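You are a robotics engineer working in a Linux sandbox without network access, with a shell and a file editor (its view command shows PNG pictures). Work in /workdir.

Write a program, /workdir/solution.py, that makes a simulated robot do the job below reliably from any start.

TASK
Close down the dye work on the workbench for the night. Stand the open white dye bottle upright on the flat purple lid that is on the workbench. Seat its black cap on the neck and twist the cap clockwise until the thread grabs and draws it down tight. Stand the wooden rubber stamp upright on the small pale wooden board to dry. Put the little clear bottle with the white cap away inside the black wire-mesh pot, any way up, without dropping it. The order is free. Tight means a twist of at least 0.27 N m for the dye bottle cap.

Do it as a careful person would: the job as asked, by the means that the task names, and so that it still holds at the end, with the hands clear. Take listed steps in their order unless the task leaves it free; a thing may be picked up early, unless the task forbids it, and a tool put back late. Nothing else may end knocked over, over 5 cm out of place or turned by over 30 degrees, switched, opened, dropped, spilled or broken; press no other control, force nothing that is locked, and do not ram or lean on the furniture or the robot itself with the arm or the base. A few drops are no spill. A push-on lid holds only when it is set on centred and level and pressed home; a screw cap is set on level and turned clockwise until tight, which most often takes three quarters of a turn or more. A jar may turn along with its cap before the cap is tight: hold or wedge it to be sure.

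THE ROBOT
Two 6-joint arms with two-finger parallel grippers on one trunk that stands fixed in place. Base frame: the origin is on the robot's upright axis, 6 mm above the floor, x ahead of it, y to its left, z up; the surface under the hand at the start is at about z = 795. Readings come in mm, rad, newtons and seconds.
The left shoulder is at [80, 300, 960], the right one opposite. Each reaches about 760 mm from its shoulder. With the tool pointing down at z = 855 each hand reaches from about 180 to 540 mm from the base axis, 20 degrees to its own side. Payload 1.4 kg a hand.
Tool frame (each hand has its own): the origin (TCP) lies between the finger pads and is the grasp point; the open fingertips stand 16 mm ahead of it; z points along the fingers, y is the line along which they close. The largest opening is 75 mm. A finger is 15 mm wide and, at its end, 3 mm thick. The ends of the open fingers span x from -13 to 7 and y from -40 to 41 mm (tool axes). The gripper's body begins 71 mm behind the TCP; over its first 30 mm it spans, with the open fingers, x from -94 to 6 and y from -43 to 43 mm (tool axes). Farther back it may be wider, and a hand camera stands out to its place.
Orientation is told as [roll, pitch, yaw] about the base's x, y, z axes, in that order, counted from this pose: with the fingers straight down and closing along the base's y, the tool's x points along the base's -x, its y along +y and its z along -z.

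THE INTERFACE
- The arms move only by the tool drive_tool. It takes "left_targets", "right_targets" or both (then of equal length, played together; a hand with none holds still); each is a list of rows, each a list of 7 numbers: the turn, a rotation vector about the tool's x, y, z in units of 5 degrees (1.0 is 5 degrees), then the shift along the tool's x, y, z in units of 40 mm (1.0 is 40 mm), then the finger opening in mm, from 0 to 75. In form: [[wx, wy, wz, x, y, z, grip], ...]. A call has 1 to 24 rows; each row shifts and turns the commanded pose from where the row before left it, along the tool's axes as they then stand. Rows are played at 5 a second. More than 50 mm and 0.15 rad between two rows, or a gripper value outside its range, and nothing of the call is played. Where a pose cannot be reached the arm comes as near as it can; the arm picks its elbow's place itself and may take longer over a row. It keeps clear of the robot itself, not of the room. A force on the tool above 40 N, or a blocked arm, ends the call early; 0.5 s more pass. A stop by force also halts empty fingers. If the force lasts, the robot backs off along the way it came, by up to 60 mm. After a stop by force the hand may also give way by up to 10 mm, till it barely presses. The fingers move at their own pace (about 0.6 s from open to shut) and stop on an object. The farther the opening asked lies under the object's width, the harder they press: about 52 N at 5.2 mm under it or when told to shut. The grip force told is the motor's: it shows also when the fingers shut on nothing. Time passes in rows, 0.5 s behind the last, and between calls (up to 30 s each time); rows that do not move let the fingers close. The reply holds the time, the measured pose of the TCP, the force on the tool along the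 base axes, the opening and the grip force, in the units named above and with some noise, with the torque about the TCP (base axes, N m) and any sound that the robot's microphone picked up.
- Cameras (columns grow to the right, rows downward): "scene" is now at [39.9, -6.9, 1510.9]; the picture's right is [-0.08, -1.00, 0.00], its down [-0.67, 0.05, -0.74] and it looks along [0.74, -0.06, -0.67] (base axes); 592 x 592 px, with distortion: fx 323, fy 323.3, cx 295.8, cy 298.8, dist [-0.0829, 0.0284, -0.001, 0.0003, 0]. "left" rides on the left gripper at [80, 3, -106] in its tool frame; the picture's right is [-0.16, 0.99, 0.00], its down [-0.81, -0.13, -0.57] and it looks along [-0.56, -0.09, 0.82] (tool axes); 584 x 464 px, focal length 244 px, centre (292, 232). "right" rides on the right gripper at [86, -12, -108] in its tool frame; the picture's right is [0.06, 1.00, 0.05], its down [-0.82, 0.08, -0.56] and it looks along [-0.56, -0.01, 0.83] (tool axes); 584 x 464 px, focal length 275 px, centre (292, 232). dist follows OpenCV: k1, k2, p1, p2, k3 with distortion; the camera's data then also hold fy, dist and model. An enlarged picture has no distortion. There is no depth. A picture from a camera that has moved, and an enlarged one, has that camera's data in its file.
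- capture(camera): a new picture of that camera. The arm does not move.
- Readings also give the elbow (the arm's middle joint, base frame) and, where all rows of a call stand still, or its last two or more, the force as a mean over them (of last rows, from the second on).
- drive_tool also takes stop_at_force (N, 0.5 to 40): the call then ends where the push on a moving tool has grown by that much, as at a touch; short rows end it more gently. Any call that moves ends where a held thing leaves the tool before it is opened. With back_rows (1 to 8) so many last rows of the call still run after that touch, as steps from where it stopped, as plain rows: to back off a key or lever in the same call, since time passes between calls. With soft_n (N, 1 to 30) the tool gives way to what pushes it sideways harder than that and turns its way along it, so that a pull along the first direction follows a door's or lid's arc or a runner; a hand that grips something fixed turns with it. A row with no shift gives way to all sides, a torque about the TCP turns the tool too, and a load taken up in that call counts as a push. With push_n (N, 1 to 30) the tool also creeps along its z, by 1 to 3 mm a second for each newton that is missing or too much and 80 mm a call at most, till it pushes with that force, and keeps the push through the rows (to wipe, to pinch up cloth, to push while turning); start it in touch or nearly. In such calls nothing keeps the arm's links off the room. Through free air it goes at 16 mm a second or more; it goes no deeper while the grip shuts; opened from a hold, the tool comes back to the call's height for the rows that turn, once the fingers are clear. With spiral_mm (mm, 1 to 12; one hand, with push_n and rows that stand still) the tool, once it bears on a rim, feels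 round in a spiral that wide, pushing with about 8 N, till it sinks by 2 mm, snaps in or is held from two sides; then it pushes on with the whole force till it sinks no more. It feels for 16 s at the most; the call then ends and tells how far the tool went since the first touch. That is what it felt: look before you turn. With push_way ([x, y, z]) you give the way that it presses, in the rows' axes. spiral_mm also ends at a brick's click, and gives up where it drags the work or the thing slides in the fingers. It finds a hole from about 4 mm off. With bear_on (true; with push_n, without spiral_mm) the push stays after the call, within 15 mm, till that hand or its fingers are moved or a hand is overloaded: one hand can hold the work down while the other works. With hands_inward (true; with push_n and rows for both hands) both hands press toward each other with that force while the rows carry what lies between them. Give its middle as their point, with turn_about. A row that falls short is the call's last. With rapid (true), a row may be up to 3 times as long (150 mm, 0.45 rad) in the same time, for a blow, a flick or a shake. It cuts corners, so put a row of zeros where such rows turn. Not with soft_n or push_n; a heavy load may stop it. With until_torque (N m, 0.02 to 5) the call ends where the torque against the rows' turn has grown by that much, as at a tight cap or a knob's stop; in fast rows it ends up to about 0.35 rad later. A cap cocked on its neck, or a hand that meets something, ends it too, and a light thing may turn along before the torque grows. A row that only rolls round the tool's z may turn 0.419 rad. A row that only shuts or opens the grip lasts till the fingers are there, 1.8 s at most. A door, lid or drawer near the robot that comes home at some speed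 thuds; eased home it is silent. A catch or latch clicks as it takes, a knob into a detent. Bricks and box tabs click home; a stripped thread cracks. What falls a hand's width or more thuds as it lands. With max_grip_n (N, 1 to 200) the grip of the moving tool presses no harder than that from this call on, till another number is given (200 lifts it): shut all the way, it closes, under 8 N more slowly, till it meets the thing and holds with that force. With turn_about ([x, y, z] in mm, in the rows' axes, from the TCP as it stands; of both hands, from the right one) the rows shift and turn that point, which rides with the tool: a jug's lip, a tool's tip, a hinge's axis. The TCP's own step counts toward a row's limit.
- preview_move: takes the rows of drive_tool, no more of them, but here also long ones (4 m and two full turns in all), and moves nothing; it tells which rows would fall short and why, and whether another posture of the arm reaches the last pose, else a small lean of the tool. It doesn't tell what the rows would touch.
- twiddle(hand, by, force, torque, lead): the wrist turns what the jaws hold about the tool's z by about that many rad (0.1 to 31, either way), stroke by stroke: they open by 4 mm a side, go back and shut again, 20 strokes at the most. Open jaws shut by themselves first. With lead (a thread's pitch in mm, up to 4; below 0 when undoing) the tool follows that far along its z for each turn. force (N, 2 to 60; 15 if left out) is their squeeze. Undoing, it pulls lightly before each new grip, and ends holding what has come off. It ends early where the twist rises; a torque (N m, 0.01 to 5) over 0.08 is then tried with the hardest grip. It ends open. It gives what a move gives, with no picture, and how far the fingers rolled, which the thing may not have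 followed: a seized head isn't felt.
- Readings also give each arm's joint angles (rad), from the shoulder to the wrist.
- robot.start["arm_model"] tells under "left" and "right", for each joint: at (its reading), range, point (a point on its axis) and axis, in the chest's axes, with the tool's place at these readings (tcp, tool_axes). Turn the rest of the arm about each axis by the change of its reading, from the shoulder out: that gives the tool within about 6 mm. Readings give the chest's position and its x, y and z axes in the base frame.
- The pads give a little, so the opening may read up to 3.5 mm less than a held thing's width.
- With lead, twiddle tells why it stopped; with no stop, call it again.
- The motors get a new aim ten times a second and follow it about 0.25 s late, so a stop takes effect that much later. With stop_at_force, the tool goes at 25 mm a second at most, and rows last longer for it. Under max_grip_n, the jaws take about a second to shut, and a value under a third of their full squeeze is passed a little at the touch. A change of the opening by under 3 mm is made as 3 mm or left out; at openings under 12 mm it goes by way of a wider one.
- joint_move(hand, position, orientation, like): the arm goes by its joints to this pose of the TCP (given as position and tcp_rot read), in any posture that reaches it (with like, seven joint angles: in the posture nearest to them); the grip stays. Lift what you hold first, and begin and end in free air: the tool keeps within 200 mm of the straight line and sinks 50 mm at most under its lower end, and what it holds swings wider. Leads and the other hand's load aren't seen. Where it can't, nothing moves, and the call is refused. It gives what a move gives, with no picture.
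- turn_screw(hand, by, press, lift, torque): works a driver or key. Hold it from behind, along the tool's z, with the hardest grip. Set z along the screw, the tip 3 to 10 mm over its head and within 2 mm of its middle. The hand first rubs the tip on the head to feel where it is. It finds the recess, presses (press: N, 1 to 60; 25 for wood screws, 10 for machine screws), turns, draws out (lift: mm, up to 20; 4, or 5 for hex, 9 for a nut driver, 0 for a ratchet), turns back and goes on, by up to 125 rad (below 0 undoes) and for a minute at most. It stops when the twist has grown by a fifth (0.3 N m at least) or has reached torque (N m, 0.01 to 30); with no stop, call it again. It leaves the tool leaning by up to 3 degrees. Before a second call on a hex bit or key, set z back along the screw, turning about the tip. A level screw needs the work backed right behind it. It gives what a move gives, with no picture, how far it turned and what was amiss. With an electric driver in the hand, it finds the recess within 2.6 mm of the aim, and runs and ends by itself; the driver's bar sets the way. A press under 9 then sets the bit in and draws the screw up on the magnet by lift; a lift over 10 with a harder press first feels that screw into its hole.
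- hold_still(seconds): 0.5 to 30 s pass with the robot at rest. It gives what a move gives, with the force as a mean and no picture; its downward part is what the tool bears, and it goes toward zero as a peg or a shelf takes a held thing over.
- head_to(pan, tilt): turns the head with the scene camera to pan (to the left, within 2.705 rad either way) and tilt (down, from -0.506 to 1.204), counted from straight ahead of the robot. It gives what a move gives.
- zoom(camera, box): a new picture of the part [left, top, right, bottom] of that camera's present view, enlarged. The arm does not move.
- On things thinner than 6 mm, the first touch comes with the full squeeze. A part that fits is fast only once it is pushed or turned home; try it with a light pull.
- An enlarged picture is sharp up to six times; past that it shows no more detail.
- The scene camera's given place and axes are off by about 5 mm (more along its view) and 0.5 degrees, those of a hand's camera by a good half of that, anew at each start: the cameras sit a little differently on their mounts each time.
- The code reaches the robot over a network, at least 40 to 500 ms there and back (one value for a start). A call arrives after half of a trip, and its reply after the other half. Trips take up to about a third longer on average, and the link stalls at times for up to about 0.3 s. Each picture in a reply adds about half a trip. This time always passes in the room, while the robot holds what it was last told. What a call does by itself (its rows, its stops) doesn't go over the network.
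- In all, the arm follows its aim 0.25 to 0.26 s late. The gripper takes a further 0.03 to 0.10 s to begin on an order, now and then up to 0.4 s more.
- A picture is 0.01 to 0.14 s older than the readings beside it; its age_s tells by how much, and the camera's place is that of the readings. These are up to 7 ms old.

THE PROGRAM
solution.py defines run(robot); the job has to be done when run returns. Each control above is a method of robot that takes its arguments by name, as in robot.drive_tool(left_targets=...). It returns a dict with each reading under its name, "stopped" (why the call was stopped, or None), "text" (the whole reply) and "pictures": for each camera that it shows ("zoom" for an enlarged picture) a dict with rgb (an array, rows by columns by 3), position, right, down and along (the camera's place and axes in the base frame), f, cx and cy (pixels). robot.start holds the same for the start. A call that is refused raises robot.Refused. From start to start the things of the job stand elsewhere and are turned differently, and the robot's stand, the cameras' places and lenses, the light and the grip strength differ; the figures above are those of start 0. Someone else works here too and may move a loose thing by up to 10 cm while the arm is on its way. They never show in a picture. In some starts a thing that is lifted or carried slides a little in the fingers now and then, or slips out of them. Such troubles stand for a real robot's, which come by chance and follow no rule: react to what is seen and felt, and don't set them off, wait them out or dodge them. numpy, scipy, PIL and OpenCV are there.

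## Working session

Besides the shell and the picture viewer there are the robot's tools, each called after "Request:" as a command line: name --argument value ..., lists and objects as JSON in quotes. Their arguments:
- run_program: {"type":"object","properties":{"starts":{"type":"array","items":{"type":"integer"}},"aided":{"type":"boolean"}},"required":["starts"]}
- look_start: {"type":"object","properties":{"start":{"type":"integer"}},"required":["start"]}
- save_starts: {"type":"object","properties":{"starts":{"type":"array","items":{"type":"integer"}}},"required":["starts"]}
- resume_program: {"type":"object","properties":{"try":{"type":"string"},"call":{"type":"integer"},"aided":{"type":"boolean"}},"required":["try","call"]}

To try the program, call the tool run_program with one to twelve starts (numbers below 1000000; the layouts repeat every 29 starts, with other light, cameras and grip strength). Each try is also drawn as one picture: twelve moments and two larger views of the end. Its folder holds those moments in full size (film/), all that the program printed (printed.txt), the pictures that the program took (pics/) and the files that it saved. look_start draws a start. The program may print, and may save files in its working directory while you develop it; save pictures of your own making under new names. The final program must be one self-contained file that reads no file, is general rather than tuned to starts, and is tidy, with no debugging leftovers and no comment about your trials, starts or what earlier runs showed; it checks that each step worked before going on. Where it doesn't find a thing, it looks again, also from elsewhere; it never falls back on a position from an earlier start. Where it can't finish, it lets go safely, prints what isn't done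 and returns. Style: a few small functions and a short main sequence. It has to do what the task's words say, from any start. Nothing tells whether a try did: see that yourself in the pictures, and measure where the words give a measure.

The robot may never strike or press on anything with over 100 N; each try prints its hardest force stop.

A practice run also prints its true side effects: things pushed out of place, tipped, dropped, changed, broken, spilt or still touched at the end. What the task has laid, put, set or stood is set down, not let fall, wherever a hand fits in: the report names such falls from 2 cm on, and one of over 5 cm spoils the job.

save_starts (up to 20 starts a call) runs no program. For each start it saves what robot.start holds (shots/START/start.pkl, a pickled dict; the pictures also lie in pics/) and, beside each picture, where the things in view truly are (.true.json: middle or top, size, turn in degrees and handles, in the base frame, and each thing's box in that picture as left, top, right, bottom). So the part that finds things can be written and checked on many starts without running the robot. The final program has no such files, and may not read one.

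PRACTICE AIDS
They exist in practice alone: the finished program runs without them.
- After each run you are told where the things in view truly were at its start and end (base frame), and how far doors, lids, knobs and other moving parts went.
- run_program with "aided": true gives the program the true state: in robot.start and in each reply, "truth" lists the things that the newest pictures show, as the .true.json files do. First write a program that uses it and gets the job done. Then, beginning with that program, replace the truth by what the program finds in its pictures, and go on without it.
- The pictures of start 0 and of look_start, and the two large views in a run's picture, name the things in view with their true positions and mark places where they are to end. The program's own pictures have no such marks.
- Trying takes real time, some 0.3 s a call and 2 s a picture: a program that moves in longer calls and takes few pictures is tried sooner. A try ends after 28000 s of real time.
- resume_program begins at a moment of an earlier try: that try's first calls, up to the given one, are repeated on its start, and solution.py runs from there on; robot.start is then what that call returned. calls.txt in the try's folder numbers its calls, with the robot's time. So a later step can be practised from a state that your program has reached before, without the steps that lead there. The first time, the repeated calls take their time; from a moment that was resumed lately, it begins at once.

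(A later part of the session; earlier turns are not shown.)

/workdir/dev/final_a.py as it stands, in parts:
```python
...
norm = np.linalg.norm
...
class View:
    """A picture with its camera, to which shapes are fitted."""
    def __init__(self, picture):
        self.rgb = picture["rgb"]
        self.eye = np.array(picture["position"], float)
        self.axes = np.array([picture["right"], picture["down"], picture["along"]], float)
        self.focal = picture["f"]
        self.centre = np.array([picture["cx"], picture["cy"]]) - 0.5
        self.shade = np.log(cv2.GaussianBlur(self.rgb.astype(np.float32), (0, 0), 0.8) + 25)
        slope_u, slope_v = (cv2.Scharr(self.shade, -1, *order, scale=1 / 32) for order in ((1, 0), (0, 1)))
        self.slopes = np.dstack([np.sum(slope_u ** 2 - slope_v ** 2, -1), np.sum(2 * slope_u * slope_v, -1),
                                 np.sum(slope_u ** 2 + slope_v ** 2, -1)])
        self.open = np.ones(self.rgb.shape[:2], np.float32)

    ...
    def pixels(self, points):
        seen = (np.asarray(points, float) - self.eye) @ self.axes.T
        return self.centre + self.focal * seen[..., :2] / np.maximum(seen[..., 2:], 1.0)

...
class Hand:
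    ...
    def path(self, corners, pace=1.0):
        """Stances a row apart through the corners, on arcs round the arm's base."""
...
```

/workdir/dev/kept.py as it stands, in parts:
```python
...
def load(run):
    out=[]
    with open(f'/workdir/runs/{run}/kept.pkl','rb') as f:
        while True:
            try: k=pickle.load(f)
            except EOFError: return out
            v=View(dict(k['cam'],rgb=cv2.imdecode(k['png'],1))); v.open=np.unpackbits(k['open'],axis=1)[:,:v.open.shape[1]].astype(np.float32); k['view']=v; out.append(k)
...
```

View /workdir/dev/endcaps2.png

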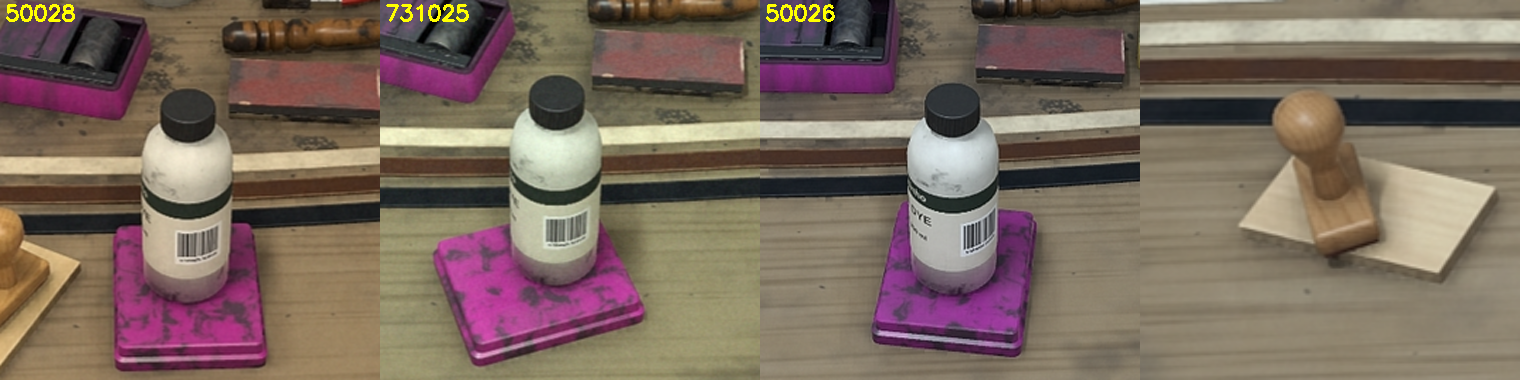

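View /workdir/runs/046_start50026/film.png

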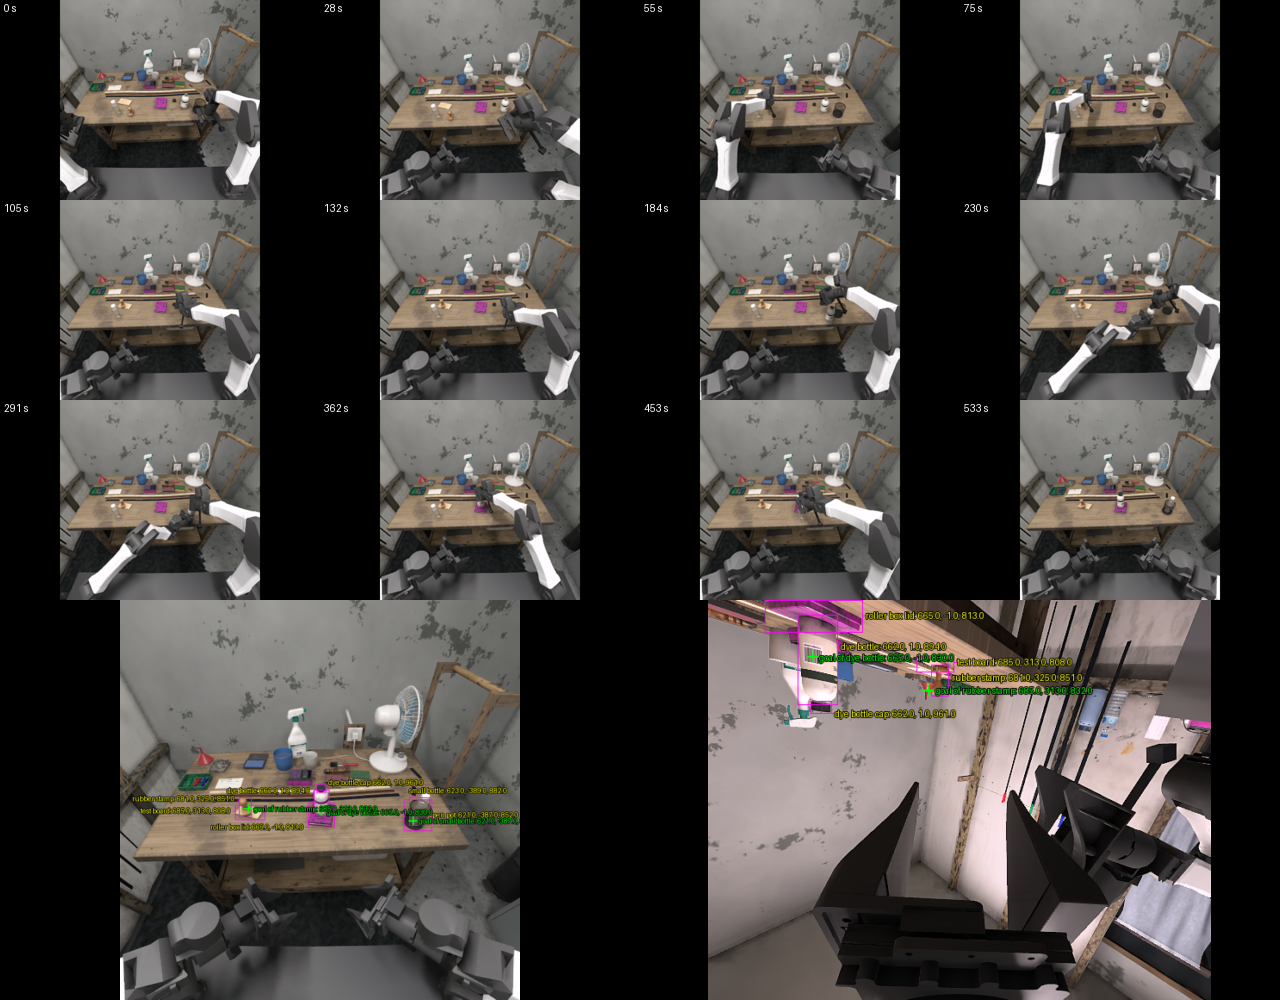

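```bash
cd /workdir && python3 - <<'EOF'
import sys, json, glob, os
import numpy as np, cv2
sys.path.insert(0, '/workdir/dev')
import final_a as S
p = np.array([605, -330, 850.]); tiles = []
for f in sorted(glob.glob('runs/046_start50026/pics/*.json')):
    if 'true' in f: continue
    d = json.load(open(f))
    if d['position'][2] < 1400: continue
    d['rgb'] = cv2.imread(f[:-4] + 'png')
    v = S.View(d); px = v.pixels(p); h, w = d['rgb'].shape[:2]
    if min(px[0], px[1], w - px[0], h - px[1]) < 10: continue
    r = int(v.focal / np.linalg.norm(p - v.eye) * 190)
    crop = cv2.resize(cv2.getRectSubPix(v.rgb, (2*r, 2*r), tuple(map(float, px))), (200, 200))
    cv2.putText(crop, os.path.basename(f)[:3], (5, 20), 0, 0.6, (0, 255, 255), 2)
    tiles.append(crop)
cv2.imwrite('dev/pot26.png', np.hstack(tiles))
EOF
grep -v drive_tool runs/046_start50026/calls.txt | head -34 | tr '\n' ';'; echo; ls runs/046_start50026/pics/*.png | head -34 | xargs -n1 basename | tr '\n' ' '
```

```text
1 1.1 s head_to;4 10.6 s zoom;5 10.9 s zoom;6 11.1 s zoom;8 20.8 s capture;10 25.1 s joint_move;12 28.0 s capture;14 32.0 s joint_move;16 36.3 s capture;19 39.7 s capture;29 56.6 s capture;32 59.7 s capture;33 60.0 s zoom;57 95.2 s joint_move;58 95.3 s zoom;59 95.6 s zoom;60 95.8 s zoom;62 104.9 s capture;64 107.2 s capture;74 123.0 s zoom;95 153.6 s joint_move;96 153.7 s zoom;97 153.9 s zoom;98 154.2 s zoom;100 164.0 s zoom;102 166.0 s zoom;104 167.8 s zoom;116 188.5 s capture;120 195.5 s capture;122 198.2 s capture;130 208.4 s zoom;135 214.0 s zoom;141 220.9 s zoom;154 240.7 s zoom;
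000_left.png 000_right.png 000_scene.png 005_zoom.png 006_zoom.png 007_zoom.png 011_left.png 016_right.png 021_left.png 024_left.png 037_left.png 040_left.png 042_zoom.png 073_zoom.png 074_zoom.png 075_zoom.png 078_right.png 080_right.png 092_zoom.png 118_zoom.png 119_zoom.png 120_zoom.png 123_zoom.png 125_zoom.png 127_zoom.png 141_right.png 146_left.png 148_left.png 157_zoom.png 162_zoom.png 169_zoom.png 183_zoom.png 189_zoom.png 199_zoom.png 
```

View /workdir/dev/pot26.png

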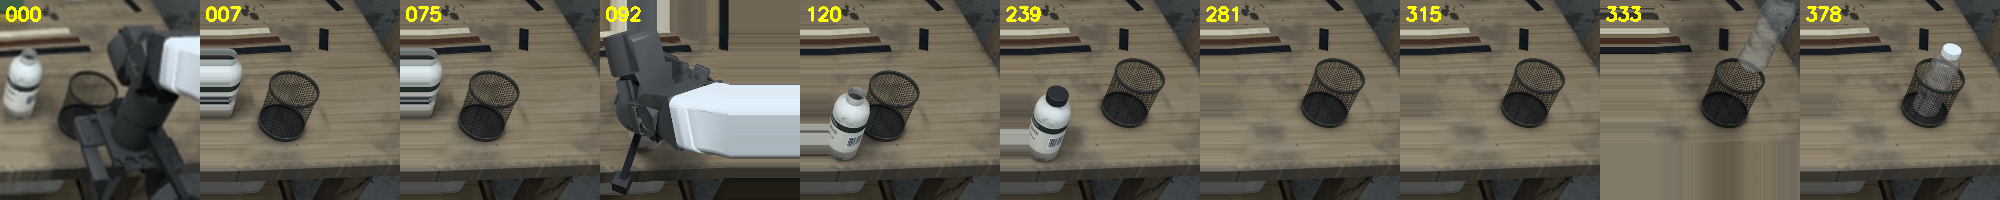

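```bash
cd /workdir/runs/046_start50026 && python3 - <<'EOF'
import cv2, numpy as np, glob
t = [cv2.resize(cv2.imread(f'pics/{n}.png')[::-1, ::-1], (480, 381)) for n in ('141_right', '146_left', '148_left')]
b = [cv2.resize(cv2.imread(f)[230:389, 340:540], (480, 381), interpolation=cv2.INTER_CUBIC) for f in sorted(glob.glob('film/*.png'))[6:9]]
cv2.imwrite('/workdir/dev/pot26b.png', np.vstack([np.hstack(t), np.hstack(b)]))
EOF
```

```text
(no output)
```

View /workdir/dev/pot26b.png

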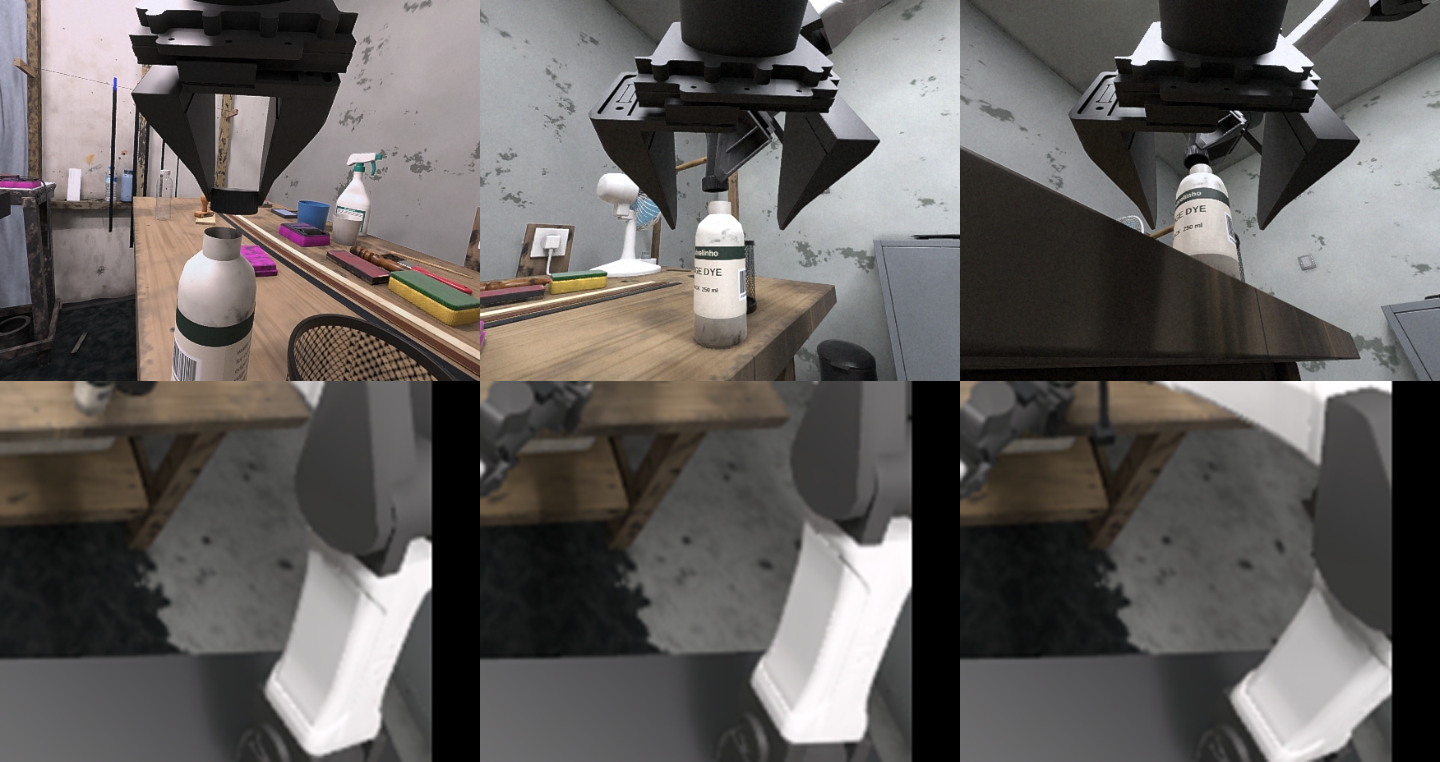

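```bash
cd /workdir/runs/046_start50026 && python3 - <<'EOF'
import cv2, numpy as np, glob, json, os
tiles = []
for f in sorted(glob.glob('pics/*.json')):
    n = int(os.path.basename(f)[:3])
    if 127 < n < 237:
        d = json.load(open(f)); print(os.path.basename(f), np.round(d['position']))
        if 'zoom' in f:
            t = cv2.resize(cv2.imread(f[:-4] + 'png')[::-1, ::-1], (240, 190)); cv2.putText(t, str(n), (5, 20), 0, 0.6, (0, 255, 255), 2); tiles.append(t)
b = []
for f in sorted(glob.glob('film/*.png'))[6:10]:
    im = cv2.imread(f); s = im.shape[0] / 200
    t = cv2.resize(im[int(80*s):int(135*s), int(110*s):int(175*s)], (360, 305), interpolation=cv2.INTER_CUBIC)
    cv2.putText(t, os.path.basename(f), (5, 20), 0, 0.6, (0, 255, 255), 2); b.append(t)
cv2.imwrite('/workdir/dev/pot26c.png', np.vstack([np.hstack(tiles[:6]), np.hstack(b)]))
EOF
```

```text
141_right.json [ 479. -357.  992.]
146_left.json [393. -24. 897.]
148_left.json [445. -75. 759.]
157_zoom.json [ 477. -348.  991.]
162_zoom.json [ 480. -351.  983.]
169_zoom.json [ 475. -351.  983.]
183_zoom.json [ 475. -353.  967.]
189_zoom.json [ 473. -352.  969.]
199_zoom.json [ 471. -358.  967.]
208_zoom.json [ 474. -358.  967.]
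218_zoom.json [ 473. -357.  967.]
```

View /workdir/dev/pot26c.png

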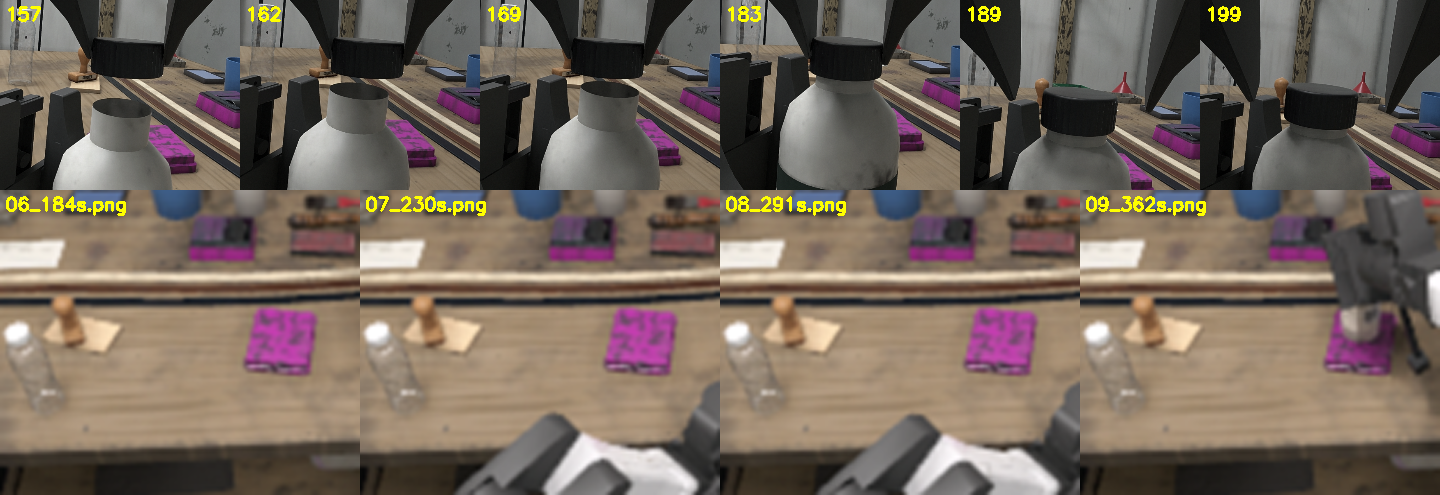

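```bash
cd /workdir/runs/046_start50026 && python3 - <<'EOF'
import cv2, numpy as np, glob, os
b = []
for f in sorted(glob.glob('film/*.png'))[6:10]:
    im = cv2.imread(f); s = im.shape[0] / 200
    t = cv2.resize(im[int(80*s):int(135*s), int(170*s):int(235*s)], (360, 305), interpolation=cv2.INTER_CUBIC)
    cv2.putText(t, os.path.basename(f), (5, 20), 0, 0.6, (0, 255, 255), 2); b.append(t)
cv2.imwrite('/workdir/dev/pot26d.png', np.hstack(b))
EOF
cd /workdir && cmp solution.py runs/046_start731046/solution.py && echo "solution.py is the file of the last run"
```

```text
solution.py is the file of the last run
```

View /workdir/dev/pot26d.png

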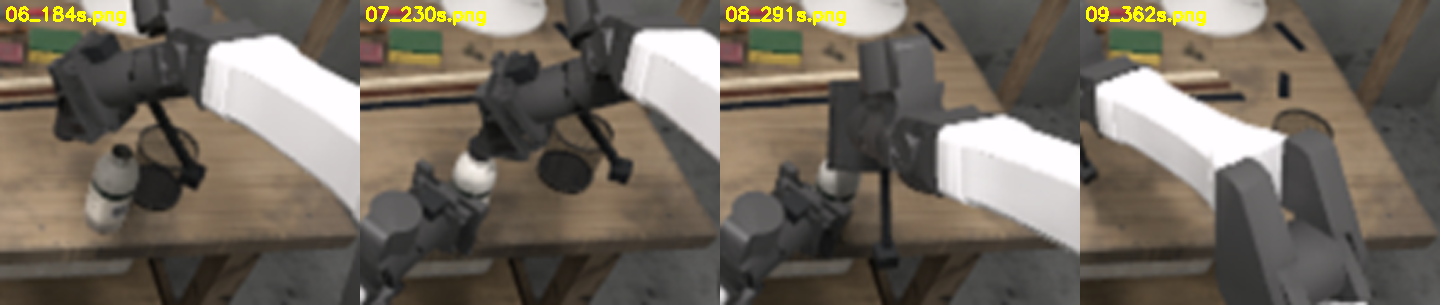

